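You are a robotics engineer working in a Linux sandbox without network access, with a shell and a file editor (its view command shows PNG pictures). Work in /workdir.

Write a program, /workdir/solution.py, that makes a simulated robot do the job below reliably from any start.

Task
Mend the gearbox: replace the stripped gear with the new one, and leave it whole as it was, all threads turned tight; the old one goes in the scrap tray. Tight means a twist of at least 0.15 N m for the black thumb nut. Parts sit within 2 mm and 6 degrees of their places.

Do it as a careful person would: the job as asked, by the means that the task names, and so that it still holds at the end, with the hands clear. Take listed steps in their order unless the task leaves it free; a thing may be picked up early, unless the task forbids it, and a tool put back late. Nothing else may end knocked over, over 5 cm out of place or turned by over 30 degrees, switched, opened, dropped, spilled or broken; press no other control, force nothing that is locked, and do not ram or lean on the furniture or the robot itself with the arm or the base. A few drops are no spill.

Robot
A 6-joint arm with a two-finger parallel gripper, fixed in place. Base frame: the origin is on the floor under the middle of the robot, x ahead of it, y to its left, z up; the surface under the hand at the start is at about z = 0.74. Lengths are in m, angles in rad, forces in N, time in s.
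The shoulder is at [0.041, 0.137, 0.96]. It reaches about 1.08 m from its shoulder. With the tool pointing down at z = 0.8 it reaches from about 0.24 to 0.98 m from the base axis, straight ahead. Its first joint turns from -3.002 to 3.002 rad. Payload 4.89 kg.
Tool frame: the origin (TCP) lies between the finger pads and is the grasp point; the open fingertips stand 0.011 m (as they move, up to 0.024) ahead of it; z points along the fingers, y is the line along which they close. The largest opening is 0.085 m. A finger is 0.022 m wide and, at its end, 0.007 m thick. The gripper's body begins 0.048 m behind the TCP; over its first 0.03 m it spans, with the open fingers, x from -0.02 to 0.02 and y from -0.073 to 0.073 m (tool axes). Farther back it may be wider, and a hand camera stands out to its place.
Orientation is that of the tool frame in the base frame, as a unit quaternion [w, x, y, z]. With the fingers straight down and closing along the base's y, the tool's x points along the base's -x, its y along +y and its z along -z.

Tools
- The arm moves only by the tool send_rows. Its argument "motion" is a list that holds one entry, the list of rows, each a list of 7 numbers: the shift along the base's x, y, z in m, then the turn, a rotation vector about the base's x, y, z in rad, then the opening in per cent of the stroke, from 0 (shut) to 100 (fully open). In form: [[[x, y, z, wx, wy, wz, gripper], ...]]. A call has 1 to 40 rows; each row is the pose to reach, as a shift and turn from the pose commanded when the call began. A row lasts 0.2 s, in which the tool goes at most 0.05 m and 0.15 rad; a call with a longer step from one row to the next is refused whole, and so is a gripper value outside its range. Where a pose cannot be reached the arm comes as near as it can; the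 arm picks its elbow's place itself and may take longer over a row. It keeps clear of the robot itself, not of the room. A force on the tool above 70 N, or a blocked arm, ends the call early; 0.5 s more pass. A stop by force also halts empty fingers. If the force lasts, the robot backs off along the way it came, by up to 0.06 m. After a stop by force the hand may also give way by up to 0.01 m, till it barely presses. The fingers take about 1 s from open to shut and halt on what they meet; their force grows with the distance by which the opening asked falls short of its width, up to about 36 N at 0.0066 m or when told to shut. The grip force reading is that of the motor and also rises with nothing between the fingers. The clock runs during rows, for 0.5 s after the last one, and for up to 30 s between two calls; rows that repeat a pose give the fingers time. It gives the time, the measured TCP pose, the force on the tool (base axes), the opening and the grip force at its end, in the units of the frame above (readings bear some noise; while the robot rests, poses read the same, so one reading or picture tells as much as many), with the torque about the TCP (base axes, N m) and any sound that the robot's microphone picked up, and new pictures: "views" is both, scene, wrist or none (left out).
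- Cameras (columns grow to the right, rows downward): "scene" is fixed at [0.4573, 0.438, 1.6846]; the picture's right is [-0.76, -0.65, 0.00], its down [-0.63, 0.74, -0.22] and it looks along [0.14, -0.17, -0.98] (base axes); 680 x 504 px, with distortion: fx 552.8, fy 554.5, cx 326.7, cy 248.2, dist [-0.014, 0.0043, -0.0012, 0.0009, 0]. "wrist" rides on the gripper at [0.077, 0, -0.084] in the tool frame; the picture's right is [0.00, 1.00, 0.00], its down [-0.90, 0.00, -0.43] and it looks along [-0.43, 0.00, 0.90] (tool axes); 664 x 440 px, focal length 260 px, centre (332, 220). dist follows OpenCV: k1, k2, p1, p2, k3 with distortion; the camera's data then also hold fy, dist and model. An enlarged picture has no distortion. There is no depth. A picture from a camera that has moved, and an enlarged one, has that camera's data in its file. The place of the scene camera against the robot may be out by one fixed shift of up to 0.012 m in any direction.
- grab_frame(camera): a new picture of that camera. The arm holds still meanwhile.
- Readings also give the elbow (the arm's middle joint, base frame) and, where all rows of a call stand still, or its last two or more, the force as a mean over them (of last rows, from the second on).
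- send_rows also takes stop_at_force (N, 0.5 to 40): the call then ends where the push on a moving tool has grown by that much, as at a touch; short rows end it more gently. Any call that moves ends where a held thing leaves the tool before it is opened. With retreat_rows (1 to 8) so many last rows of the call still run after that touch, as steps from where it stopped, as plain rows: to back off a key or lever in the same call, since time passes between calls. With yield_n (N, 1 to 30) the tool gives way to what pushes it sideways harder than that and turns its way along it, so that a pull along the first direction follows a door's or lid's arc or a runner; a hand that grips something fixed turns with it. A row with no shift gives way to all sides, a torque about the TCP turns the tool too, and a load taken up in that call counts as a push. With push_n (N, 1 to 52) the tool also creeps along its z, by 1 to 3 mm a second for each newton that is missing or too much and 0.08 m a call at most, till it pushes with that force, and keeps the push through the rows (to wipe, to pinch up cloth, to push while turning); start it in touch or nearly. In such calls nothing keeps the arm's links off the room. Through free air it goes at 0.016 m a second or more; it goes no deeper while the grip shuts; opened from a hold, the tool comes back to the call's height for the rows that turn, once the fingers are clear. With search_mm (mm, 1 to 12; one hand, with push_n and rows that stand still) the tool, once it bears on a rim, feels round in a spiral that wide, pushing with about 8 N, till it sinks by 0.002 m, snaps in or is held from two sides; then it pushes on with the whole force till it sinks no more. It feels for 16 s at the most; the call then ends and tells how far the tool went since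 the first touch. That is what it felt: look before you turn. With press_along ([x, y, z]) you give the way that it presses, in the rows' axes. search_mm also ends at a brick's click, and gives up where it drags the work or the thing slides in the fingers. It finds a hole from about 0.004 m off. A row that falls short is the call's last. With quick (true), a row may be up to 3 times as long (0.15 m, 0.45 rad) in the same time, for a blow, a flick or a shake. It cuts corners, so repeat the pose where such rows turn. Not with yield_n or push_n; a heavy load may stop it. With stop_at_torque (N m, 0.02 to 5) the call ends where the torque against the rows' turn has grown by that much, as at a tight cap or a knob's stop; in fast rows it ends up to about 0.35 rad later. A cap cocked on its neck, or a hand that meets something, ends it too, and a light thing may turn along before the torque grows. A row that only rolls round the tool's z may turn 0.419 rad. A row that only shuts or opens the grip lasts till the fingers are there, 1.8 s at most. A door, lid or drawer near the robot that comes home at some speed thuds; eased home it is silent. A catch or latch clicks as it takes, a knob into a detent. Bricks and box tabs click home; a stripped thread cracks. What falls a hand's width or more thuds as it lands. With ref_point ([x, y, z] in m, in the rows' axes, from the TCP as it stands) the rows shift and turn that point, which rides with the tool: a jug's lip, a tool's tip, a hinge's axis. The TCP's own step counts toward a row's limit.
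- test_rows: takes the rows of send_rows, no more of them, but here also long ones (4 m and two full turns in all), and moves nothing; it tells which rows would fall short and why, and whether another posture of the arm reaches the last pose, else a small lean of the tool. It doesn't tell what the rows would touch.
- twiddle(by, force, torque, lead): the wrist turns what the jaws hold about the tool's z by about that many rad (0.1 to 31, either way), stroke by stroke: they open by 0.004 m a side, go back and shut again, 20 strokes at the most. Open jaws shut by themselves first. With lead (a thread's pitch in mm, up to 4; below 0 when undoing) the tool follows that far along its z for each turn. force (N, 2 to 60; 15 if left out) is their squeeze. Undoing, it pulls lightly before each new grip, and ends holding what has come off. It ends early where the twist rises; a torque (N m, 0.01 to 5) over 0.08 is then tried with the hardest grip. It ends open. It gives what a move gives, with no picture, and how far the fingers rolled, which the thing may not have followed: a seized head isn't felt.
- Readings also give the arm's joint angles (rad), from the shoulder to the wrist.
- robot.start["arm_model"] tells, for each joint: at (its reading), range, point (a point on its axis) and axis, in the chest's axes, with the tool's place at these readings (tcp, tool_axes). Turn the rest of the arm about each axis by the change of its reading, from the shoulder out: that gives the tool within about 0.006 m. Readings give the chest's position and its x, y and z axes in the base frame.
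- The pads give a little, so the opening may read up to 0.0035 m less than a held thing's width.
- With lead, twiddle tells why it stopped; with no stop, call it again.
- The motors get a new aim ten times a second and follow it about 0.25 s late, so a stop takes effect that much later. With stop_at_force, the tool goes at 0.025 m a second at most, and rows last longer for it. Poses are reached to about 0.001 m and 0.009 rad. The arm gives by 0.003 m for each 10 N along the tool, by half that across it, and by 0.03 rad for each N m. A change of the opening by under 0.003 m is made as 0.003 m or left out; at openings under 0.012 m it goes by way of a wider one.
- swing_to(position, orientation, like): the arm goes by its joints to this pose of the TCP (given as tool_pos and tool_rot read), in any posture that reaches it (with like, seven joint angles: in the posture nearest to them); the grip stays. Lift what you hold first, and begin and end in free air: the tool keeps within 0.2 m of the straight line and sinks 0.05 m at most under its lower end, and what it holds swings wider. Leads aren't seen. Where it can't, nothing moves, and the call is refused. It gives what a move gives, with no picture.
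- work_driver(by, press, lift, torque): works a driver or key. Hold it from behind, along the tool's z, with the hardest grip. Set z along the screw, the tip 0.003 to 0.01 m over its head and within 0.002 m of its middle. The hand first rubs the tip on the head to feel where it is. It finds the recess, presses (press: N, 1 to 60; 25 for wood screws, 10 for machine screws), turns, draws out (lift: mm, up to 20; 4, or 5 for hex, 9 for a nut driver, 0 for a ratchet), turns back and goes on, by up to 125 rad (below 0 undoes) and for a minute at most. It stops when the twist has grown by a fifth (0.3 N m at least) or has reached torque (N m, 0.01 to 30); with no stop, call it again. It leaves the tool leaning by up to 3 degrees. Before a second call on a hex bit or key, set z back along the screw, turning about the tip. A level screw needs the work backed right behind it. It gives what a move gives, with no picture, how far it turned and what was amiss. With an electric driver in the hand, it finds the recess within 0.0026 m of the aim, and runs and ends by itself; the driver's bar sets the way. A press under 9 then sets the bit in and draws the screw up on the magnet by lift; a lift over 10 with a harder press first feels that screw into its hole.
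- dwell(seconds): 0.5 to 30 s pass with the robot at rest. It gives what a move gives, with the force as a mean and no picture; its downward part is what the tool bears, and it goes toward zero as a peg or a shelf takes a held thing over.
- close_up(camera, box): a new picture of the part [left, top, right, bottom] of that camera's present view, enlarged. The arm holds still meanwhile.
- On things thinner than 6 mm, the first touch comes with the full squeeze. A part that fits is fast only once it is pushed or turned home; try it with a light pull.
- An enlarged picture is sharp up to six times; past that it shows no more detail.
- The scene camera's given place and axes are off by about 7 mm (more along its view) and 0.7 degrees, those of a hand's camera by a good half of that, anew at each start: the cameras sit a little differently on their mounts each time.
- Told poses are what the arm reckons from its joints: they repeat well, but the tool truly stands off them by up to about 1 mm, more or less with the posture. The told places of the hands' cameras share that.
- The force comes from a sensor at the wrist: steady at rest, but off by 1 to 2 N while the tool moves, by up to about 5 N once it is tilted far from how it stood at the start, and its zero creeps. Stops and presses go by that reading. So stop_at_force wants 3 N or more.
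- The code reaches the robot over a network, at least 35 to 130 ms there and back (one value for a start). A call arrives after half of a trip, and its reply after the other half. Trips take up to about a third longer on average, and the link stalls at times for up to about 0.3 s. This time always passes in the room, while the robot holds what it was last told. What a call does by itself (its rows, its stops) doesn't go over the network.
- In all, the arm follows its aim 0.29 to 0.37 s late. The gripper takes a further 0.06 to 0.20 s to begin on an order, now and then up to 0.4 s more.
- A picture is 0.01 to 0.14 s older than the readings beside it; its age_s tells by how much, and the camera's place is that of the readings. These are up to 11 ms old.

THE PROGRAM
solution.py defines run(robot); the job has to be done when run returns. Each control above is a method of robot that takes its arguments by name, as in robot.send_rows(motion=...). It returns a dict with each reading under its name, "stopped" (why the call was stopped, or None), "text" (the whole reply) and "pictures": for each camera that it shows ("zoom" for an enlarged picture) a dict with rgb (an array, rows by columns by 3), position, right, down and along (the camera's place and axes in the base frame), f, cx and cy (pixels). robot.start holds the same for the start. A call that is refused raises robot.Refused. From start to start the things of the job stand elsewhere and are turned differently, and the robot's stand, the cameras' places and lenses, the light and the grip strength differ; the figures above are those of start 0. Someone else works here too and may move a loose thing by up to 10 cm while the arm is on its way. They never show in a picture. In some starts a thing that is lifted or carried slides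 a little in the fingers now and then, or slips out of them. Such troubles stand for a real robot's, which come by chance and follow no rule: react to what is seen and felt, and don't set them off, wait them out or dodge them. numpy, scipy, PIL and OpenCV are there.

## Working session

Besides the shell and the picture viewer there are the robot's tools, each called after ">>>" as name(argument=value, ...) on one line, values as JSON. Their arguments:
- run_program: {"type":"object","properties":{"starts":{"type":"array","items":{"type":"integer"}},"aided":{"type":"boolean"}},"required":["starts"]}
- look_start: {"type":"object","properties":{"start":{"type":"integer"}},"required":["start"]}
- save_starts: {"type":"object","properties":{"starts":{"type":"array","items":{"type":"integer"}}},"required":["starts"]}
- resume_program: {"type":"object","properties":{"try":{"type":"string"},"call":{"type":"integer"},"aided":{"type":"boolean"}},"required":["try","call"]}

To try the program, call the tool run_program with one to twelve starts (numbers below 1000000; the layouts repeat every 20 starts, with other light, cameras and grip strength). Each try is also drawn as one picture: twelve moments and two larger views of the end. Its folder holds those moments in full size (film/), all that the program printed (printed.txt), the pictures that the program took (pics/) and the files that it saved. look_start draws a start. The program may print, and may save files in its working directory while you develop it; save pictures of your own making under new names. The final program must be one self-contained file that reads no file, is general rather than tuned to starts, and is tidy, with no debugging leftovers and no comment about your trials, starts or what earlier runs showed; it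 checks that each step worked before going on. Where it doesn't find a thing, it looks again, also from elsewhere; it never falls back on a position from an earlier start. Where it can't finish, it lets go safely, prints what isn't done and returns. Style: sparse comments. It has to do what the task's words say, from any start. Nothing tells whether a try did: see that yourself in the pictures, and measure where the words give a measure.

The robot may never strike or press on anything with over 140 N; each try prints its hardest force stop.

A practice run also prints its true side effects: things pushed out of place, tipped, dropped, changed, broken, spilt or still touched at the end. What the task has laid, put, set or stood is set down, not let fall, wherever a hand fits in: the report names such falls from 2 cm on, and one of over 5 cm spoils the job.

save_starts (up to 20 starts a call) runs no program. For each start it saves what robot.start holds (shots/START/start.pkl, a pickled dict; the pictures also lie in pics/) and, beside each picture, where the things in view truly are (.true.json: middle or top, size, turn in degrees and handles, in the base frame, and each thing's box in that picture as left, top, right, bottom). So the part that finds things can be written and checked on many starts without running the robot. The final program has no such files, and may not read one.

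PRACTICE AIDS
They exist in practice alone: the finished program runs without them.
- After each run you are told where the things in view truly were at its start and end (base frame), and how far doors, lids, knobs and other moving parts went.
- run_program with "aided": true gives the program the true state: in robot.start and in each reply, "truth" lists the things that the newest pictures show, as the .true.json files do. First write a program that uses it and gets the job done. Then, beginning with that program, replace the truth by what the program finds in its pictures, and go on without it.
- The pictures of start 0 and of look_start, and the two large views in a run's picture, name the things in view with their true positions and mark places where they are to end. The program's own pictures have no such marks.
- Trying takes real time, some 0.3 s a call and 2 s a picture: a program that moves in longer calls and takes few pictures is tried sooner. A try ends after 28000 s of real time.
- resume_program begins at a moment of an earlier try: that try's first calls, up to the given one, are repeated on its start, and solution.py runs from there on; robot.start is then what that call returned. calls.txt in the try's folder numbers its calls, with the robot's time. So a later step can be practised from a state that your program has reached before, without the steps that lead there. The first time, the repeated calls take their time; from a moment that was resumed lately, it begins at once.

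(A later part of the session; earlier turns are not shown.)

```bash
cd /workdir; grep -v -E "  rows|close_up" runs/013_start0/log.txt | cut -c1-210 | grep -v ">>" | head -90; grep -B6 -A6 ">> withdraw" runs/013_start8/log.txt | cut -c1-260
```

```text
[1 0s]   grab_frame {'camera': 'scene'}
[17 20s] CALIBRATE ([-0.4, 4.6, -0.6, -0.3, 0.9, 4.2], [666.8, 300.3, 754.7, -0.0, -0.0, -1571.1], [0.89, 0.92, 0.89, 0.85, 0.9, 0.92, 0.94])
[20 30s] CALIBRATE ([-0.4, 2.1, 4.7, -0.3, 0.9, 4.3], [666.8, 300.4, 748.9, -0.0, -0.0, -1571.2], [0.89, 0.91, 0.89, 0.85, 0.89, 0.92, 0.95])
[24 35s] SURVEY [666.67, 300.45, np.float64(-1570.9)]
[26 36s] RECOG nut at the drum end lying 0.91 moved [0.0, 0.2, 0.0, 0.0, 0.0, 0.0] tilt 0 yaw -90.0 TRUTH [0.667, 0.21, 0.834] yaw -90.0 tilt 0 err [-0.2, 0.4, -0.1]
[58 110s] RECOG nut at the drum end held 1.0 moved [-1.7, -0.0, -2.5, -0.0, -1.1, -0.0] tilt 4 yaw -89.8 TRUTH [0.568, 0.159, 0.864] yaw -79.0 tilt 0 err [0.3, 1.5, -2.3]
[58 110s] MEASURE_GRIP [-1.7, 0.0, -29.0, 2.0, -0.8, -0.0]
[61 118s] LOWER height -1.7 off [0.2 0.2] yaw -0
[67 126s] SURVEY [666.68, 300.55, np.float64(-1570.8)]
[69 127s] RECOG nut at the motor end lying 0.88 moved [0.1, -0.2, 0.0, 0.0, 0.0, 0.0] tilt 0 yaw -90.0 TRUTH [0.667, 0.39, 0.834] yaw -90.0 tilt 0 err [-0.5, 0.5, -0.1]
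[101 201s] RECOG nut at the motor end held 1.0 moved [-1.4, 0.0, -1.5, -0.0, -7.4, -0.0] tilt 8 yaw -89.8 TRUTH [0.571, 0.45, 0.865] yaw -96.0 tilt 0 err [-0.6, 2.0, -1.9]
[101 201s] MEASURE_GRIP [-1.4, 0.1, -28.0, 2.0, -7.5, -0.0]
[104 209s] LOWER height -1.4 off [0.3 0.2] yaw -0
[110 217s] SURVEY [666.53, 300.51, np.float64(-1571.2)]
[112 218s] RECOG top bar lying 0.88 moved [0.1, 0.3, 0.0, 0.0, 0.0, 0.5] tilt 0 yaw -90.0 TRUTH [0.667, 0.3, 0.824] yaw -90.0 tilt 0 err [-0.2, 0.4, 0.4]
[118 227s] RECOG top bar held 0.89 moved [-0.2, 0.4, 0.6, -0.1, -11.8, -1.9] tilt 15 yaw -89.6 TRUTH [0.576, 0.301, 0.868] yaw -90.0 tilt 0 err [0.2, 0.1, -0.0]
[118 227s] MEASURE_GRIP [-0.3, 0.0, -18.4, -1.5, -13.3, -1.9]
[121 235s] LOWER height 1.1 off [0.2 0. ] yaw -0
[127 242s] SURVEY [666.88, 300.43, np.float64(-1570.7)]
[129 244s] RECOG red gear lying 0.92 moved [-0.1, -0.2, 0.0, 0.0, 0.0, -0.3] tilt 0 yaw -90.0 TRUTH [0.667, 0.254, 0.813] yaw -90.0 tilt 0 err [-0.3, 0.0, -0.1]
[135 254s] RECOG red gear held 0.86 moved [0.0, -0.1, -0.1, 0.4, -8.5, -1.0] tilt 9 yaw -101.7 TRUTH [0.774, 0.251, 0.871] yaw -102.0 tilt 0 err [0.2, 0.6, -0.1]
[135 254s] MEASURE_GRIP [0.3, 0.0, -20.6, -3.0, -8.5, -122.9]
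[138 262s] LOWER height 0.1 off [ 0.2 -0.3] yaw -0
[144 270s] SURVEY [666.86, 300.34, np.float64(-1570.9)]
[146 271s] RECOG blue gear lying 0.88 moved [-0.4, -0.0, 0.0, 0.0, 0.0, -0.7] tilt 0 yaw -90.0 TRUTH [0.667, 0.29, 0.806] yaw -90.0 tilt 0 err [-0.2, 0.7, -0.1]
[152 281s] RECOG blue gear held 0.82 moved [0.3, -0.0, 0.5, 1.4, -9.4, 1.4] tilt 10 yaw -90.0 TRUTH [0.775, 0.35, 0.86] yaw -90.0 tilt 0 err [-0.9, 0.8, 0.3]
[152 281s] MEASURE_GRIP [0.2, -0.1, -31.4, -4.3, -9.4, -2.2]
[155 289s] LOWER height 0.5 off [ 0.4 -0.2] yaw -1
[161 296s] SURVEY [666.87, 300.46, np.float64(-1570.9)]
[163 298s] RECOG stripped gear lying 0.75 moved [0.1, -0.2, 0.0, 0.0, 0.0, -1.2] tilt 0 yaw -90.1 TRUTH [0.668, 0.327, 0.799] yaw -90.0 tilt 0 err [-1.3, -0.2, -0.1]
[171 311s] RECOG stripped gear held 0.9 moved [0.3, 0.1, 0.6, 1.6, -11.0, 3.1] tilt 10 yaw -91.5 TRUTH [0.694, 0.547, 0.861] yaw -92.0 tilt 0 err [-2.1, -0.2, 0.5]
[171 311s] MEASURE_GRIP [0.1, -0.0, -30.9, -5.5, -12.5, 1.9]
[174 318s] LOWER height 0.6 off [0.3 0.5] yaw -0
[178 323s] RECOG stripped gear lying 0.76 moved [-0.4, -0.0, 0.0, 0.0, 0.0, -0.5] tilt 0 yaw -91.5 TRUTH [0.694, 0.547, 0.761] yaw -92.0 tilt 0 err [-1.5, 1.0, -0.1]
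[182 328s] RECOG new gear lying 0.89 moved [0.6, 0.6, 0.0, 0.0, 0.0, 861.6] tilt 0 yaw -40.6 TRUTH [0.605, 0.108, 0.757] yaw -41.0 tilt 0 err [-0.2, 0.4, -0.1]
[188 342s] RECOG new gear held 0.72 moved [0.1, -0.3, 0.7, -7.6, -8.5, -0.5] tilt 10 yaw -54.1 TRUTH [0.667, 0.289, 0.86] yaw -54.0 tilt 1 err [-0.1, -0.2, 0.8]
[188 342s] MEASURE_GRIP [-0.0, -0.1, -30.6, -7.5, -2.9, 627.3]
[189 342s] SURVEY [666.51, 300.72, np.float64(-1570.8)]
[192 350s] LOWER height 0.5 off [ 0.4 -0.1] yaw 3
[196 354s] SURVEY [666.53, 300.65, np.float64(-1570.3)]
[198 356s] RECOG new gear lying 0.82 moved [-0.2, 0.4, 0.0, 0.0, 0.0, 727.2] tilt 0 yaw -48.3 TRUTH [0.667, 0.327, 0.799] yaw -48.0 tilt 0 err [-0.1, 0.3, -0.1]
[198 356s] SEATED ('new gear', True, [-0.2, 0.4, 0.0, 0.0, 0.0, 727.2])
[200 358s] RECOG blue gear lying 0.84 moved [-0.4, 0.2, 0.0, 0.0, 0.0, 0.4] tilt 0 yaw -90.0 TRUTH [0.775, 0.351, 0.757] yaw -90.0 tilt 0 err [-0.2, 0.3, -0.1]
[207 370s] RECOG blue gear lying 0.09 moved [-10.2, 10.1, 0.0, 0.0, 0.0, -1210.7] tilt 0 yaw -159.4 TRUTH [0.806, 0.406, 0.757] yaw -90.0 tilt 0 err [-21.1, -44.5, -0.1]
[207 370s] RECOG blue gear leaning 0.12 moved [-11.5, 8.9, -2.2, 141.8, 298.0, -631.8] tilt 324 yaw -126.2 TRUTH [0.806, 0.406, 0.757] yaw -90.0 tilt 0 err [-24.1, -45.1, -2.7]
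[211 375s] RECOG blue gear lying 0.86 moved [-1.7, 0.1, 0.0, 0.0, 0.0, -8.2] tilt 0 yaw -90.4 TRUTH [0.806, 0.406, 0.757] yaw -90.0 tilt 0 err [0.3, 0.7, -0.1]
[217 392s] RECOG blue gear held 0.83 moved [0.2, -0.4, 0.2, -7.4, 2.0, -0.3] tilt 11 yaw 18.1 TRUTH [0.667, 0.289, 0.86] yaw 18.0 tilt 1 err [-0.4, 0.1, 0.2]
[217 392s] MEASURE_GRIP [0.1, 0.1, -31.9, -2.0, -10.5, 1886.1]
[218 392s] SURVEY [666.5, 300.61, np.float64(-1570.9)]
[221 399s] LOWER height 0.4 off [-0.  -0.1] yaw -1
[225 403s] SURVEY [666.73, 300.38, np.float64(-1570.7)]
[227 404s] RECOG blue gear lying 0.88 moved [-0.1, -0.1, 0.0, 0.0, 0.0, -1248.1] tilt 0 yaw -161.5 TRUTH [0.667, 0.29, 0.806] yaw 19.0 tilt 0 err [-0.4, 0.5, -0.1]
[227 404s] SEATED ('blue gear', True, [-0.1, -0.1, 0.0, 0.0, 0.0, -1248.1])
[229 406s] RECOG red gear lying 0.84 moved [0.0, -0.1, 0.0, 0.0, 0.0, 0.7] tilt 0 yaw -101.6 TRUTH [0.775, 0.25, 0.757] yaw -102.0 tilt 0 err [-0.7, 0.7, -0.1]
[235 421s] RECOG red gear held 0.85 moved [-0.0, 0.2, -0.0, 0.8, -6.3, 2.1] tilt 12 yaw -97.4 TRUTH [0.667, 0.287, 0.87] yaw -97.0 tilt 0 err [-0.2, 0.7, 0.1]
[235 421s] MEASURE_GRIP [0.4, -0.0, -21.6, -3.7, -8.2, -122.9]
[236 421s] SURVEY [666.63, 300.32, np.float64(-1570.2)]
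[239 428s] LOWER height 0.2 off [ 0.3 -0. ] yaw -3
[243 432s] SURVEY [666.91, 300.82, np.float64(-1570.8)]
[245 433s] RECOG red gear lying 0.91 moved [0.6, -0.0, 0.0, 0.0, 0.0, -5.4] tilt 0 yaw -90.3 TRUTH [0.667, 0.253, 0.813] yaw -104.0 tilt 0 err [-0.1, 0.7, -0.1]
[245 433s] SEATED ('red gear', True, [0.6, -0.0, 0.0, 0.0, 0.0, -5.4])
[247 435s] RECOG top bar lying 1.0 moved [-0.0, -0.2, 0.0, 0.0, 0.0, -0.8] tilt 0 yaw -89.7 TRUTH [0.576, 0.3, 0.76] yaw -90.0 tilt 0 err [0.1, 0.9, -0.1]
[253 449s] RECOG top bar held 0.89 moved [0.2, 0.7, 1.0, -0.1, -8.9, 0.3] tilt 7 yaw -90.1 TRUTH [0.667, 0.288, 0.868] yaw -90.0 tilt 0 err [-0.2, 0.8, 0.3]
[253 449s] MEASURE_GRIP [0.3, 0.1, -18.2, -0.1, -3.2, -2.4]
[254 449s] SURVEY [666.63, 300.58, np.float64(-1570.9)]
[257 455s] LOWER height 0.5 off [ 0.1 -0.2] yaw -2
[261 459s] SURVEY [666.8, 300.34, np.float64(-1570.7)]
[263 460s] RECOG top bar lying 0.9 moved [0.1, -0.5, 0.0, 0.0, 0.0, -1.4] tilt 0 yaw -90.1 TRUTH [0.667, 0.3, 0.824] yaw -90.0 tilt 0 err [-0.7, 0.3, 0.4]
[263 460s] SEATED ('top bar', True, [0.1, -0.5, 0.0, 0.0, 0.0, -1.4])
[265 463s] RECOG nut at the drum end lying 0.92 moved [1.4, -0.1, 0.0, 0.0, 0.0, 0.0] tilt 0 yaw -89.8 TRUTH [0.569, 0.157, 0.756] yaw -80.0 tilt 0 err [-0.7, 0.7, -0.1]
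[271 477s] RECOG nut at the drum end held 1.0 moved [-1.6, 0.0, -1.8, -0.0, 2.2, 0.0] tilt 4 yaw -89.8 TRUTH [0.667, 0.288, 0.864] yaw -80.0 tilt 0 err [-0.3, 2.2, -1.5]
[271 477s] MEASURE_GRIP [-1.6, 0.1, -28.4, 2.8, 2.2, 1.4]
[272 477s] SURVEY [666.71, 300.63, np.float64(-1570.8)]
[275 481s] LOWER height 2.0 off [0.6 0.4] yaw 0
[280 488s] SURVEY [666.5, 300.05, np.float64(-1571.1)]
[323 576s] TIGHTEN 0.25
[327 580s] SURVEY [666.44, 300.19, np.float64(-1572.5)]
[329 582s] RECOG nut at the drum end lying 0.88 moved [0.0, 0.3, 0.0, 0.0, 0.0, 0.0] tilt 0 yaw -90.1 TRUTH [0.667, 0.21, 0.834] yaw -105.0 tilt 0 err [-0.5, 0.1, -0.1]
[329 582s] SEATED ('nut at the drum end', True, [0.0, 0.3, 0.0, 0.0, 0.0, 0.0])
[331 584s] RECOG nut at the motor end lying 1.0 moved [1.0, 0.2, 0.0, 0.0, 0.0, 0.0] tilt 0 yaw -89.8 TRUTH [0.571, 0.45, 0.756] yaw -96.0 tilt 0 err [-0.5, 0.2, -0.1]
[337 599s] RECOG nut at the motor end held 0.98 moved [-0.9, 0.4, -1.2, -0.0, -12.6, 0.0] tilt 16 yaw -90.2 TRUTH [0.667, 0.288, 0.864] yaw -96.0 tilt 1 err [-0.6, 1.7, -1.6]
[337 599s] MEASURE_GRIP [-1.5, 0.1, -28.1, -0.0, -15.4, 0.0]
[338 599s] SURVEY [666.61, 300.02, np.float64(-1572.1)]
[341 603s] LOWER height 1.9 off [-0.1  0.4] yaw 0
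[347 610s] SURVEY [666.94, 300.09, np.float64(-1575.9)]
[390 698s] TIGHTEN 0.19
[405 715s] TIGHTEN 0.38
[409 719s] SURVEY [666.9, 300.06, np.float64(-1578.7)]
[411 721s] RECOG nut at the motor end lying 0.88 moved [-0.0, -0.2, 0.0, 0.0, 0.0, 0.0] tilt 0 yaw -90.5 TRUTH [0.668, 0.39, 0.834] yaw -125.0 tilt 0 err [-0.6, 0.1, -0.1]
[411 721s] SEATED ('nut at the motor end', True, [-0.0, -0.2, 0.0, 0.0, 0.0, 0.0])
[166 319s] >> lift stripped gear
[167 322s]   rows 13 [0.0, 0.0, 61.5] 0.0 0 {'stop_at_force': 12} -> [0.7166, 0.4765, 0.8837] [-0.2, -0.6, -0.4] 0.0 0.0224 -1.105  
[167 322s] >> find_tray
[168 324s]   rows 8 [27.3, 277.3, 0.0] -0.03 0 {} -> [0.73, 0.6171, 0.8834] [0.0, -0.5, 0.4] 0.01 0.0224 -0.96  ['out of reach, approached as far as the arm can: row 4 (row 4: joint 3 at its end (1 is at the shoulder); short by 0.018 m and 0.0 rad)']
[169 325s]   rows 3 [4.2, 41.1, 0.1] -0.01 0 {} -> [0.7293, 0.6188, 0.8834] [0.1, -0.2, 0.8] 0.0 0.0224 -0.958  ['out of reach, approached as far as the arm can: row 1 (row 1: joint 3 at its end (1 is at the shoulder); short by 0.019 m and 0.0 rad)']
[170 326s]   rows 3 [4.5, 40.5, 0.1] -0.0 0 {} -> [0.7286, 0.6208, 0.8826] [0.2, -0.2, 0.6] 0.02 0.0224 -0.956  ['out of reach, approached as far as the arm can: row 1 (row 1: joint 3 at its end (1 is at the shoulder); short by 0.019 m and 0.0 rad)']
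[170 326s] >> withdraw
[170 326s] >> park stripped gear
[171 328s]   rows 7 [85.1, -213.9, 0.3] 0.02 0 {} -> [0.8142, 0.4065, 0.8838] [0.3, 0.1, 0.2] -0.02 0.0224 -1.239  
[172 330s]   rows 2 [3.1, 28.1, -0.0] -0.0 0 {} -> [0.8167, 0.4344, 0.883] [0.4, 0.0, 0.2] 0.01 0.0224 -1.21  
[173 331s]   rows 2 [2.4, 19.7, 0.2] -0.0 0 {} -> [0.8187, 0.4542, 0.8837] [-0.2, -0.6, 0.4] -0.01 0.0224 -1.189  
[174 338s]   rows 34 [0.0, 0.0, -67.5] 0.0 0 {'stop_at_force': 4} -> [0.8196, 0.4546, 0.8158] [0.1, 0.4, 0.8] 0.02 0.0224 -1.189  
[175 342s]   rows 35 [1.0, 9.5, -67.4] -0.0 0 {'stop_at_force': 4} -> [0.8206, 0.4592, 0.7853] [0.4, 0.2, 1.4] 0.03 0.0224 -1.176 stopped in row 19: the force on the tool changed by as much as was asked; the commanded pose now lies on the r 
```

View /workdir/runs/013_start0/film.png

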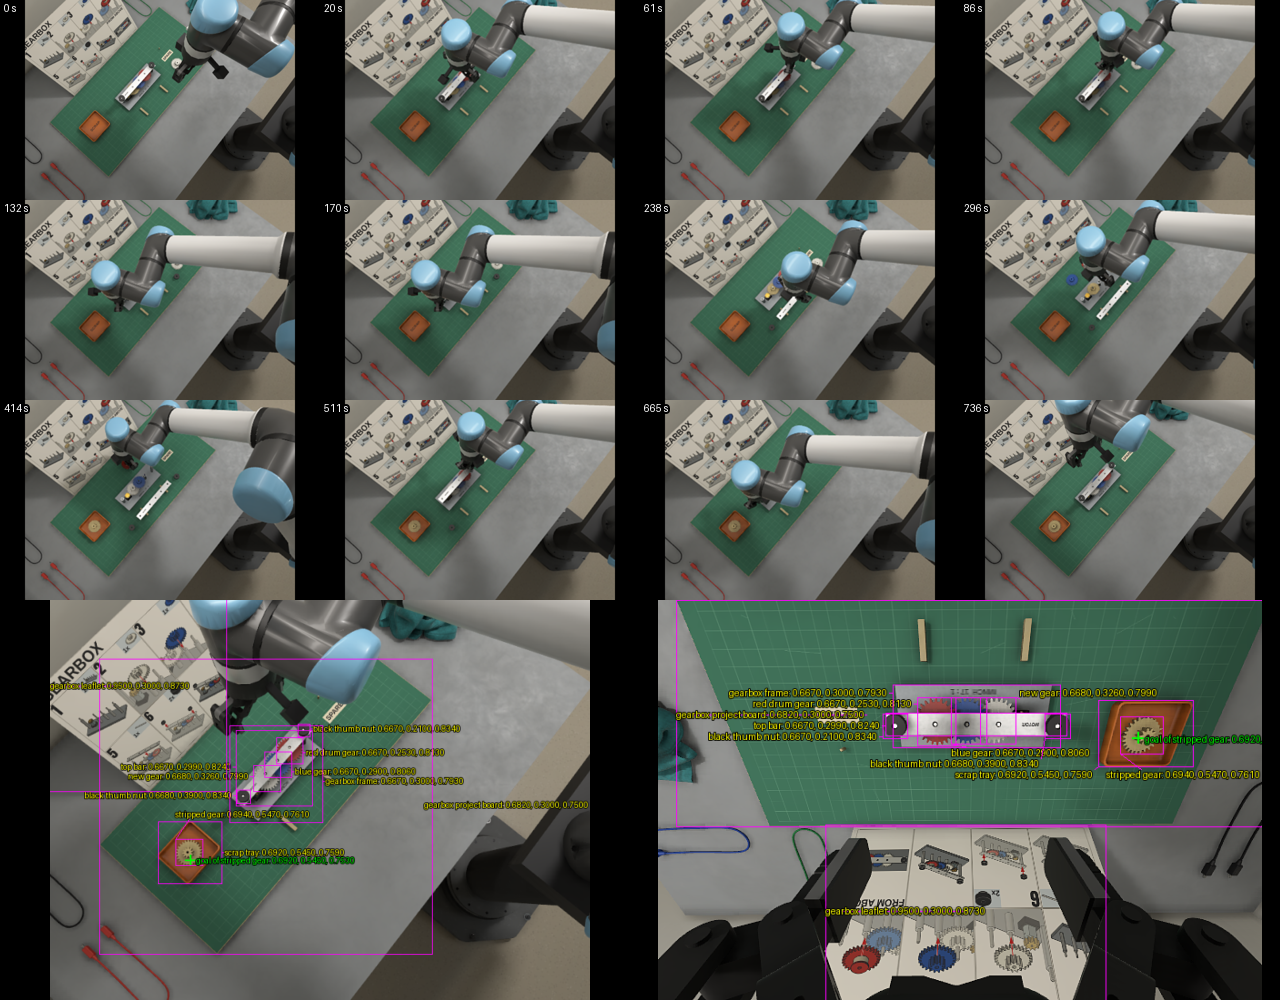

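```bash
cd /workdir && wc -l src/*.py dev/*.py && cat src/a_arm.py
```

```text
  203 src/a_arm.py
  257 src/b_see.py
   95 src/c_parts.py
   80 src/d_eye.py
  530 src/e_job.py
   63 dev/base.py
   23 dev/c1.py
   18 dev/e1.py
   31 dev/e2.py
   25 dev/e3.py
   30 dev/e4.py
   26 dev/e5.py
   25 dev/e6.py
   34 dev/e7.py
   40 dev/e8.py
   55 dev/hook.py
   18 dev/lib.py
    7 dev/m.py
   33 dev/t1.py
   15 dev/t2.py
   33 dev/t3.py
   35 dev/t4.py
 1676 total
"""Replaces the stripped gear of the gearbox and puts the gearbox together again."""
from contextlib import suppress
from dataclasses import dataclass, field, replace
from functools import partial
from itertools import chain, islice

import cv2
import numpy as np
from scipy import ndimage
from scipy.optimize import least_squares
from scipy.spatial.transform import Rotation

UP = np.array([0.0, 0.0, 1.0])
TOOL_DOWN = np.diag([-1.0, 1.0, -1.0])
STROKE = 0.085
WRIST_RANGE = 2.8


class Failed(Exception):
    """A step did not work out."""


class Slipped(Failed):
    """The held part has left the fingers."""


class Askew(Failed):
    """The held part has shifted too far to be measured."""


def turn(vector):
    return Rotation.from_rotvec(vector).as_matrix()


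def spin(angle):
    return turn(UP * angle)


def wrap(angle, period=2 * np.pi):
    return (angle + period / 2) % period - period / 2


def heading(vector):
    return np.arctan2(vector[1], vector[0])


def level(point, z):
    return np.array([point[0], point[1], z])


def gap(a, b):
    return float(np.hypot(a[0] - b[0], a[1] - b[1]))


def tip_reach(width):
    """How far the fingertips stand ahead of the TCP at this opening."""
    return float(np.interp(width, [0, 0.024, 0.04, 0.055, 0.07, 0.085],
                           [0.024, 0.0238, 0.0223, 0.02, 0.0161, 0.0108]))


@dataclass
class Pose:
    pos: np.ndarray
    rot: np.ndarray

    @classmethod
    def flat(cls, pos, yaw=0.0):
        return cls(np.array(pos, float), spin(yaw))

    @classmethod
    def down(cls, pos, yaw):
        """The tool pointing down, its x axis (the camera's side) heading along yaw."""
        return cls(np.array(pos, float), spin(yaw + np.pi) @ TOOL_DOWN)

    @property
    def yaw(self):
        return heading(self.rot[:, 0])

    @property
    def tilt(self):
        return float(np.arccos(np.clip(self.rot[2, 2], -1, 1)))

    def __call__(self, points):
        return np.asarray(points, float) @ self.rot.T + self.pos

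    def __mul__(self, other):
        return Pose(self(other.pos), self.rot @ other.rot)

    def inverse(self):
        return Pose(-self.pos @ self.rot, self.rot.T)

    def at(self, z):
        return Pose(level(self.pos, z), self.rot)

    def raised(self, height):
        return Pose(self.pos + UP * height, self.rot)

    def turned(self, yaw):
        return Pose(self.pos, self.rot @ spin(yaw))

    def nudged(self, step):
        """Shifted by step[:3] and turned about its origin by step[3:], in the parent's axes."""
        return Pose(self.pos + step[:3], turn(step[3:]) @ self.rot)


class Arm:
    """Moves the tool to absolute poses and keeps track of the pose last commanded."""

    def __init__(self, robot):
        self.robot = robot
        self.reply = robot.start
        self.aim = self.pose
        self.adrift = False
        self.opening = min(self.width, STROKE)
        self.load = 0.0

    @property
    def pose(self):
        w, x, y, z = self.reply['tool_rot']
        return Pose(np.array(self.reply['tool_pos']), Rotation.from_quat([x, y, z, w]).as_matrix())

    @property
    def width(self):
        return self.reply['grip_width']

    @property
    def wrist(self):
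        return self.reply['joint angles'][-1]

    @property
    def twist(self):
        return self.reply['wrist_torque'][2]

    def wrist_for(self, pose):
        """The wrist angle that the arm would take at this pose."""
        swing = wrap(heading(pose.pos) - heading(self.aim.pos))
        return wrap(self.wrist + swing - (pose.yaw - self.aim.yaw))

    def wound(self, point, wrist):
        """The tool pointing down at this point with the wrist at this angle."""
        return Pose.down(point, self.wrist_for(Pose.down(point, 0)) - wrist)

    def eased(self, pose):
        """This pose, turned as far as the wrist's range demands."""
        return self.wound(pose.pos, np.clip(self.wrist_for(pose), -WRIST_RANGE, WRIST_RANGE))

    def send(self, rows, **options):
        """Runs rows of (shift, turn, opening) and tells whether they were stopped early."""
        motion = [[float(v) for v in (*shift, *rotation, min(100, 100 * width / STROKE))]
                  for shift, rotation, width in rows]
        self.reply = self.robot.send_rows(motion=[motion], **options)
        shift, rotation, self.opening = rows[-1]
        stopped = bool(self.reply['stopped'])
        share = (self.pose.pos - self.aim.pos) @ shift / max(shift @ shift, 1e-9) if stopped else 1
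        self.aim = self.aim.nudged(share * np.r_[shift, rotation])
        if 'push_n' in options or stopped and 'stop_at_force' not in options:
            self.aim, self.adrift = self.pose, True
        if self.width < self.load - 0.003:
            self.fingers(0)
            if self.width < 0.004:
                raise Slipped('slipped out of the fingers')
            self.load = self.width
        return stopped

    def go(self, pose, width=None, step=0.04, wrist=None, rest=0, **options):
        """A straight move that turns whichever way round the wrist allows; tells whether it was stopped."""
        width = self.opening if width is None else width
        shift = pose.pos - self.aim.pos
        swing = wrap(heading(pose.pos) - heading(self.aim.pos))
        roll = self.wrist + swing - (self.wrist_for(pose) if wrist is None else wrist)
        rotation = Rotation.from_matrix(pose.rot @ self.aim.rot.T).as_rotvec()
        if abs(roll - rotation[2]) > np.pi:
            rotation *= 1 - 2 * np.pi / np.linalg.norm(rotation)
        angle = np.linalg.norm(rotation)
        swift = not self.load and not options
        count = int(max(1, np.ceil(np.linalg.norm(shift) / step), np.ceil(angle / (0.4 if swift else 0.145))))
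        if count + rest > 40:
            middle = self.aim.nudged(np.r_[shift, rotation] / 2)
            return self.go(middle, width, step, **options) or self.go(pose, width, step, wrist, rest, **options)
        if angle > 0.146 * count:
            options = {'quick': True}
        shares = [min(1, (k + 1) / count) for k in range(count + rest)]
        stopped = self.send([(shift * s, rotation * s, width) for s in shares], **options)
        if not stopped and np.linalg.norm(self.reply['contact_force']) < 5:
            slack = Rotation.from_matrix(self.pose.rot @ self.aim.rot.T).as_rotvec()
            self.aim = self.aim.nudged((1 if self.adrift else 0.3) * np.r_[self.pose.pos - self.aim.pos, slack])
            self.adrift = False
        return stopped

    def reach(self, pose, width=None, **options):
        """A move through free air, which has to arrive."""
        for _ in range(3):
            self.go(pose, width, **options)
            if np.linalg.norm(self.pose.pos - pose.pos) < 0.004:
                return
        raise Failed('the arm is held up')

    def stay(self, rows=1, **options):
        return self.send([(np.zeros(3), np.zeros(3), self.opening)] * rows, **options)

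    def fingers(self, width):
        self.opening, self.load = width, 0.0
        self.stay()
```

```bash
cd /workdir && cat src/b_see.py
```

```text
# ---------------------------------------------------------------- pictures and edges

def greenness(rgb):
    return (2 * rgb[..., 1] - rgb[..., 0] - rgb[..., 2]) / (rgb.sum(-1) + 12)


# Edge channels, scaled so that a clear edge is a step of about 1. Single ones fall outwards.
CHANNELS = {
    'colour': lambda rgb: rgb / 80,
    'bright': lambda rgb: rgb.mean(-1, keepdims=True) / 50,
    'dark': lambda rgb: -rgb.mean(-1, keepdims=True) / 45,
    'off mat': lambda rgb: -greenness(rgb)[..., None] / 0.22,
}


class Picture:
    def __init__(self, data):
        self.rgb = cv2.GaussianBlur(data['rgb'].astype(np.float32), (0, 0), 0.6)
        axes = np.c_[data['right'], data['down'], data['along']]
        self.told = Pose(np.array(data['position']), Rotation.from_matrix(axes).as_matrix())
        self.camera = self.told
        self.f = data['f']
        self.centre = np.array([data['cx'], data['cy']]) - 0.5

    def rays(self, points):
        local = (points - self.camera.pos) @ self.camera.rot
        return local / np.maximum(local[..., 2:], 1e-3)

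    def project(self, points):
        return np.clip(self.rays(points)[..., :2] * self.f + self.centre, -2e4, 2e4).astype(np.float32)

    def sample(self, points):
        """The colours at these points in space; NaN where they can't be seen."""
        pixels = self.project(points).reshape(-1, points.shape[-2], 2)
        return cv2.remap(self.rgb, pixels, None, cv2.INTER_LINEAR, borderValue=(np.nan,) * 3).reshape(points.shape)

    def blank(self):
        return np.zeros(self.rgb.shape[:2], np.uint8)

    def hide(self, corners):
        hull = cv2.convexHull(np.round(self.project(corners)).astype(np.int32))
        self.rgb[cv2.fillConvexPoly(self.blank(), hull, 1) > 0] = np.nan


@dataclass
class Outline:
    """Points on level edges of a thing, with their outward normals, in the thing's own frame."""
    points: np.ndarray
    normals: np.ndarray
    channel: str

    @classmethod
    def around(cls, corners, levels, channel, spacing=1.0):
        """The corners run counterclockwise."""
        points, normals = [], []
        for a, b in zip(corners, np.roll(corners, -1, 0)):
            count = max(1, round(gap(a, b) / spacing))
            points += [level(a + (b - a) * (k + 0.5) / count, z) for k in range(count) for z in levels]
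            normals += [np.array([b[1] - a[1], a[0] - b[0], 0]) / gap(a, b)] * (count * len(levels))
        return cls(np.array(points), np.array(normals), channel)

    def only(self, keep):
        return Outline(self.points[keep], self.normals[keep], self.channel)


@dataclass
class Shape:
    """A prism whose rim shows against the background, and further edges on top of it."""
    corners: np.ndarray
    bottom: float
    top: float
    rim: Outline
    marks: list = field(default_factory=list)

    def slices(self, count=9):
        return [np.c_[self.corners, np.full(len(self.corners), z)]
                for z in np.linspace(self.bottom, self.top, count)]

    def outlines(self, pose, picture):
        covered = picture.blank()
        for corners in self.slices():
            cv2.fillPoly(covered, [np.round(picture.project(pose(corners)) * 16).astype(np.int32)], 1, shift=4)
        pixel = np.linalg.norm(pose.pos - picture.camera.pos) / picture.f
        beyond = picture.project(pose(self.rim.points + 2.2 * pixel * self.rim.normals))
        bare = cv2.remap(covered, beyond[None], None, cv2.INTER_NEAREST)[0] == 0
        facing = ((pose.inverse()(picture.camera.pos) - self.rim.points) * self.rim.normals).sum(1) > 0
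        return [self.rim.only(bare & (facing == (self.rim.points[:, 2] < self.top))), *self.marks]


def rectangle(length, width, at=0.0):
    return np.array([[1, 1], [-1, 1], [-1, -1], [1, -1]]) * [length / 2, width / 2] + [at, 0]


def ring(radius, count=32, at=0.0):
    angles = np.arange(count) * 2 * np.pi / count
    return np.c_[at + radius * np.cos(angles), radius * np.sin(angles)]


def cogs(count, profile, phase=0.0):
    """A toothed wheel; profile lists (radius, half thickness) from root to tip."""
    tooth = [(r, -t) for r, t in profile] + list(profile[::-1])
    tooth = np.array([[np.sqrt(r * r - t * t), t, 0] for r, t in tooth])
    return np.vstack([tooth @ spin(2 * np.pi * (k + phase) / count).T for k in range(count)])[:, :2]


def block(x, y, z):
    return np.array([[a, b, c] for a in x for b in y for c in z])


def span(reach, step):
    count = round(reach / step)
    return np.arange(-count, count + 1) * step


def strength(change):
    return change[..., 0] if change.shape[-1] == 1 else np.linalg.norm(change, axis=-1)


def best_pose(picture, outlines, poses, shifts, blur):
    """Of these poses, each with every shift, the one whose outlines lie on the clearest edges."""
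    scores = np.zeros((len(poses), len(shifts)))
    for row, pose in zip(scores, poses):
        for outline in (o for o in outlines if len(o.points)):
            inner, outer = (CHANNELS[outline.channel](picture.sample(
                pose(outline.points + side * blur * outline.normals) + shifts[:, None])) for side in (-1, 1))
            row += np.nan_to_num(np.clip(strength(inner - outer), -0.6, 0.6)).sum(1)
    pose, shift = np.unravel_index(np.argmax(scores), scores.shape)
    return Pose(poses[pose].pos + shifts[shift], poses[pose].rot)


@dataclass
class Edges:
    """The edges found in a picture near a thing's outlines."""
    picture: Picture
    points: np.ndarray
    normals: np.ndarray
    rays: np.ndarray
    sought: int

    @classmethod
    def find(cls, picture, outlines, pose, reach):
        pixel = np.linalg.norm(pose.pos - picture.camera.pos) / picture.f
        step = pixel / 2
        offsets = span(reach + 4 * pixel, step)
        found, sought = [np.zeros((3, 0, 3))], 0
        for outline in (o for o in outlines if len(o.points)):
            lines = pose(outline.points[:, None] + offsets[:, None] * outline.normals[:, None])
            values = CHANNELS[outline.channel](picture.sample(lines))
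            slope = strength(-ndimage.gaussian_filter1d(values, 2, 1, order=1, truncate=3))[:, 6:-6] * 8
            seen = np.isfinite(slope).all(1)
            sought += seen.sum()
            slope = np.nan_to_num(slope)
            peak = np.argmax(slope * (1 - 0.3 * (offsets[6:-6] / offsets[-7]) ** 2), 1)
            rows, inside = np.arange(len(peak)), np.clip(peak, 1, slope.shape[1] - 2)
            a, b, c = (slope[rows, inside + k] for k in (-1, 0, 1))
            offset = offsets[inside + 6] + step * np.clip((a - c) / np.minimum(2 * (a - 2 * b + c), -1e-6), -1, 1)
            good = seen & (peak == inside) & (b > 0.2)
            points, normals = outline.points[good], outline.normals[good]
            found.append((points, normals, picture.rays(pose(points + offset[good, None] * normals))))
        return cls(picture, *(np.vstack(part) for part in zip(*found)), sought)

    def misfit(self, pose, camera=None):
        """How far each edge lies outside the outline, in mm."""
        eye = pose.inverse() * (camera or self.picture.camera)
        rays = self.rays @ eye.rot.T
        hits = eye.pos + rays * ((self.points[:, 2] - eye.pos[2]) / rays[:, 2])[:, None]
        return 1e3 * ((hits - self.points) * self.normals).sum(1)

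    def support(self, pose):
        """The share of the visible outline that lies on an edge."""
        pixel = 1e3 * np.linalg.norm(pose.pos - self.picture.camera.pos) / self.picture.f
        return float((np.abs(self.misfit(pose)) < 0.25 + 0.4 * pixel).sum() / max(self.sought, 30))


def softened(misfit, scale):
    return misfit / (1 + (misfit / scale) ** 2) ** 0.4


def fit(picture, shape, pose, slack, reaches, axes=np.eye(3)):
    """Refines a pose on the edges. slack: how far it may move along and turn about the axes."""
    start, step = pose, np.zeros(6)

    def moved(step):
        return start.nudged(((step * slack).reshape(2, 3) @ axes.T).ravel())

    for reach in reaches:
        edges = Edges.find(picture, shape.outlines(pose, picture), pose, reach)
        step = least_squares(lambda s: np.r_[softened(edges.misfit(moved(s)), 300 * reach), 0.4 * s], step).x
        pose = moved(step)
    return pose, edges


class Map:
    """A picture laid flat on a level plane and sorted by colour."""
    STEP = 0.002

    def __init__(self, picture, centre, reach):
        line = span(reach, self.STEP)
        self.centre, self.reach = np.array(centre), line[-1]
        self.points = self.centre + np.stack(np.meshgrid(line, line, [0]), -1)[:, :, 0]
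        rgb = picture.sample(self.points)
        self.seen = np.isfinite(rgb).all(-1)
        hue, richness, value = cv2.split(cv2.cvtColor(np.nan_to_num(rgb), cv2.COLOR_RGB2HSV))

        def tinted(middle, spread, least):
            return (np.abs(wrap(hue - middle, 360)) < spread) & (richness > least)

        mat = tinted(148, 27, 0.2)
        value = value / (np.median(value[mat]) if mat.any() else 110)
        self.masks = {
            'mat': mat,
            'off mat': self.seen & ~mat,
            'red': tinted(0, 13, 0.3),
            'orange': tinted(22, 12, 0.55),
            'tan': tinted(38, 16, 0.2) & (richness < 0.55),
            'blue': tinted(220, 22, 0.3),
            'white': (richness < 0.22) & (value > 1.25),
            'grey': (richness < 0.22) & (value > 0.7),
            'black': self.seen & ~mat & (richness < 0.4) & (value < 0.85),
        }

    def board(self):
        """The area that the mat covers."""
        solid = cv2.morphologyEx(self.masks['mat'].astype(np.uint8), cv2.MORPH_OPEN, np.ones((5, 5), np.uint8))
        labels, count = ndimage.label(solid)
        sizes = np.bincount(labels.ravel())[1:]
        if not count:
            return solid > 0
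        pixels = cv2.findNonZero(np.isin(labels, 1 + np.flatnonzero(sizes > 0.2 * sizes.max())).astype(np.uint8))
        return cv2.fillConvexPoly(np.zeros_like(solid), cv2.convexHull(pixels), 1) > 0

    def read(self, image, points):
        columns, rows = ((np.asarray(points)[..., :2] - self.centre[:2] + self.reach) / self.STEP).T
        return ndimage.map_coordinates(image.astype(float), [rows, columns], order=1).T

    def matches(self, colour, patches, yaws=(0.0,), least=0.5):
        """The poses on the board at which these patches, but not their surroundings, have the colour; best first."""
        half = int(max(np.linalg.norm(p, axis=1).max() for p in patches) / self.STEP) + 8
        mask, scores = self.masks[colour].astype(np.float32), []
        for yaw in yaws:
            inside = np.zeros((2 * half + 1,) * 2, np.uint8)
            for patch in patches:
                pixels = patch @ spin(yaw)[:2, :2].T / self.STEP + half
                cv2.fillPoly(inside, [np.round(pixels * 16).astype(np.int32)], 1, shift=4)
            away = ndimage.distance_transform_edt(inside == 0)
            band = (away > 1.5) & (away < 6)
            scores.append(cv2.filter2D(mask, -1, inside / inside.sum() - band / band.sum(),
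                                       borderType=cv2.BORDER_CONSTANT))
        score, turns = np.max(scores, 0) * self.board(), np.argmax(scores, 0)
        found = []
        while len(found) < 3 and score.max() > least:
            peak = np.unravel_index(np.argmax(score), score.shape)
            found.append(Pose.flat(self.points[peak], yaws[turns[peak]]))
            score[np.linalg.norm(self.points - self.points[peak], axis=-1) < half * self.STEP] = 0
        return found
```

```bash
cd /workdir && cat src/c_parts.py src/d_eye.py
```

```text
# ---------------------------------------------------------------- the gearbox
# Its frame has its origin on the board under its middle, x along the bar towards the red gear.

BOARD_LEVEL = 0.749
STUDS = (0.09, -0.09)
SHAFTS = (-0.0265, 0.01, 0.0465)
GEAR_SEATS = (0.042, 0.049, 0.056)
BAR_SEAT, NUT_SEAT, SHAFT_TIP, STUD_TIP = 0.073, 0.078, 0.077, 0.089
REST_TOP, TRAY_FLOOR, TRAY_RIM = 0.0085, 0.004, 0.02
DISC_PITCH, PINION_PITCH = 2 * np.pi / 26, 2 * np.pi / 10
THREAD_PITCH, THREAD_LENGTH = 0.001, 0.006

PLATE = rectangle(0.21, 0.084)
BAR = rectangle(0.204, 0.024)
TRAY = rectangle(0.1, 0.09)
RESTS = [rectangle(0.007, 0.044, at) for at in (-0.065, 0.065)]
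DISC = cogs(26, [(0.0231, 0.00135), (0.0249, 0.0013), (0.0264, 0.0009), (0.02762, 0.00038)], phase=0.5)
PINION = cogs(10, [(0.0075, 0.0014), (0.0093, 0.0015), (0.0107, 0.001), (0.0118, 0.0003)])
KNURL = ring(0.01225, 48)


def hole(radius, z, at=0.0):
    return Outline.around(ring(radius, 16, at), [z], 'dark')


def bar_holes(z):
    return [hole(0.0029, z, at) for at in SHAFTS]


def gear_shape(crown):
    marks = [Outline.around(crown, [0.016], 'bright'), hole(0.00285, 0.016)]
    return Shape(DISC, 0, 0.0055, Outline.around(DISC, [0, 0.0055], 'colour'), marks)


def gearbox_shape():
    sides = Outline.around(rectangle(0.13, 0.024), [NUT_SEAT], 'bright', 0.004)
    return replace(FRAME, marks=[sides.only(sides.normals[:, 0] == 0), *bar_holes(NUT_SEAT)])


FRAME = Shape(PLATE, 0, 0.0112, Outline.around(PLATE, [0.0112], 'off mat', 0.0025))
GEARBOX = gearbox_shape()
COMPOUND_GEAR = gear_shape(PINION)
DRUM_GEAR = gear_shape(ring(0.0128))
NUT = Shape(KNURL, 0.0045, 0.014, Outline.around(KNURL, [0.0045, 0.014], 'colour'), [hole(0.0033, 0.014)])
TOP_BAR = Shape(BAR, 0, 0.005, Outline.around(BAR, [0, 0.005], 'colour', 0.003),
                bar_holes(0.005) + [hole(0.0033, 0.005, at) for at in STUDS])


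@dataclass(eq=False)
class Part:
    name: str
    colour: str
    shape: Shape
    patch: np.ndarray       # what shows of it from above
    place: Pose             # in the gearbox
    tip: float              # the height at which it meets its shaft or stud
    period: float           # the turn after which its rim looks the same
    grips: np.ndarray       # the tool's headings that suit it
    lift: float             # of the TCP over its foot
    width: float
    opening: float
    mounted: bool = True
    pose: Pose = None       # where it last was
    grip: Pose = None       # how it sits in the tool
    phase: float = 0.0      # its turn in the gearbox

    @property
    def radius(self):
        return np.linalg.norm(self.shape.corners, axis=1).max()

    @property
    def hull(self):
        low, high = self.shape.corners.min(0) - 0.001, self.shape.corners.max(0) + 0.001
        rim = rectangle(*(high - low)) if self.shape is TOP_BAR else ring(high.max() + 0.001, 12)
        return np.array([level(p, z) for p in rim for z in (0, self.shape.top + 0.002)])


def gear(name, colour, stage, **state):
    common = name, colour
    seat = ring(0.024), Pose.flat([SHAFTS[stage], 0, GEAR_SEATS[stage]]), SHAFT_TIP, DISC_PITCH
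    if stage == 2:
        return Part(*common, DRUM_GEAR, *seat, (np.arange(26) + 0.5) * DISC_PITCH, 0.021, 0.055, 0.069, **state)
    return Part(*common, COMPOUND_GEAR, *seat, np.arange(10) * PINION_PITCH, 0.0315, 0.0225, 0.032, **state)


def nut(name, stud):
    return Part(name, 'black', NUT, ring(0.011), Pose.flat([stud, 0, NUT_SEAT]), STUD_TIP, 0,
                np.arange(24) * np.pi / 12, 0.0265, 0.0244, 0.036)


def top_bar():
    return Part('top bar', 'grey', TOP_BAR, BAR, Pose.flat([0, 0, BAR_SEAT]), STUD_TIP, np.pi,
                np.array([0, np.pi]), 0.019, 0.024, 0.038)


# ---------------------------------------------------------------- the hand camera

class Eye:
    def __init__(self, robot, arm):
        self.robot, self.arm = robot, arm
        self.whole = Picture(robot.start['pictures']['wrist'])
        self.mount = arm.pose.inverse() * self.whole.told
        self.correction = Pose.flat([0, 0, 0])

    def look(self, points=None):
        """A picture enlarged on these points, with the hand blanked out."""
        size = np.array(self.whole.rgb.shape[1::-1])
        low, high = np.zeros(2), size
        if points is not None:
            self.whole.camera = self.arm.pose * self.mount * self.correction
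            pixels = np.clip(self.whole.project(points), 0, size)
            low, high = pixels.min(0), pixels.max(0)
        half = size / 2 * np.clip(((high - low) / size).max(), 1 / 6, 1)
        middle = np.clip((low + high) / 2, half, size - half)
        box = [int(round(v)) for v in (*(middle - half), *(middle + half))]
        picture = Picture(self.robot.close_up(camera='wrist', box=box)['pictures']['zoom'])
        # The tool's position is told more truly than the camera's.
        picture.told.pos = self.arm.pose.pos - picture.told.rot @ self.mount.inverse().pos
        picture.camera = picture.told * self.correction
        self.hide_hand(picture)
        return picture

    def hide_hand(self, picture):
        tool, half, tip = self.arm.pose, self.arm.width / 2, tip_reach(self.arm.width)
        finger = np.vstack([block((-0.012, 0.012), (half - 0.0005, half + 0.009), (tip + 0.0005, tip - 0.04)),
                            block((-0.015, 0.015), (half + 0.016,), (tip - 0.008,)),
                            block((-0.02, 0.02), (half + 0.008, 0.078), (-0.04, -0.065))])
        for corners in (finger, finger * [1, -1, 1], block((-0.02, 0.035), (-0.05, 0.05), (-0.052, -0.07))):
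            picture.hide(tool(corners))

    def calibrate(self, views, frame):
        """Finds the camera's true place on the hand from the gearbox's edges in several views."""
        def unpack(step):
            return Pose(step[:3], turn(step[3:6])), frame * Pose.flat([step[6], step[7], 0], step[8])

        def misfit(step):
            correction, pose = unpack(step)
            gaps = np.concatenate([e.misfit(pose, e.picture.told * correction) for e in views])
            return np.r_[softened(gaps, 0.3), 30 * step[:6]]

        step = np.zeros(9)
        for reach in (0.002, 0.001, 0.0007):
            step = least_squares(misfit, step, x_scale=0.001).x
            self.correction, pose = unpack(step)
            for view in views:
                view.picture.camera = view.picture.told * self.correction
            views = [Edges.find(e.picture, GEARBOX.outlines(pose, e.picture), pose, reach) for e in views]
        return pose, views


LYING = [0.005, 0.005, 0, 0, 0, 0.1]
LEANING = [0.005, 0.005, 0.01, 0.15, 0.15, 0.1]
HELD = [0.005, 0.0005, 0.003, 0.003, 0.04, 0.1]


def recognise(picture, part, guess, shifts, slack, leans=((0, 0, 0),), heading=None):
    """The pose of a part near a guess, and how well the picture bears it out.

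    Shifts, leans and slack go by the axes of the heading, or else of the guess."""
    shape, toothed = part.shape, part.period == DISC_PITCH
    axes = spin(guess.yaw if heading is None else heading)
    turns = span(0.12, 0.035) if toothed else span(0.04, 0.02) if part.period else (0.0,)
    poses = [Pose(guess.pos, turn(axes @ lean) @ guess.rot @ spin(yaw)) for lean in leans for yaw in turns]
    outlines = shape.outlines(guess, picture)
    pose = best_pose(picture, outlines[:1] if toothed else outlines, poses, shifts @ axes.T, 0.0007)
    slack = np.array(slack) * [1, 1, 1, 1, 1, part.period > 0]
    pose, _ = fit(picture, shape, pose, slack, (0.0012, 0.0008), axes)
    if shape is COMPOUND_GEAR or shape is TOP_BAR:
        turns = span(np.pi / 2 - 0.1, DISC_PITCH) if toothed else (0, np.pi)
        poses = [Pose(pose.pos, pose.rot @ spin(yaw)) for yaw in turns]
        pose = best_pose(picture, shape.marks, poses, np.zeros((1, 3)), 0.0004)
    pose, edges = fit(picture, shape, pose, slack, (0.0008, 0.0005), axes)
    return pose, edges.support(pose)
```

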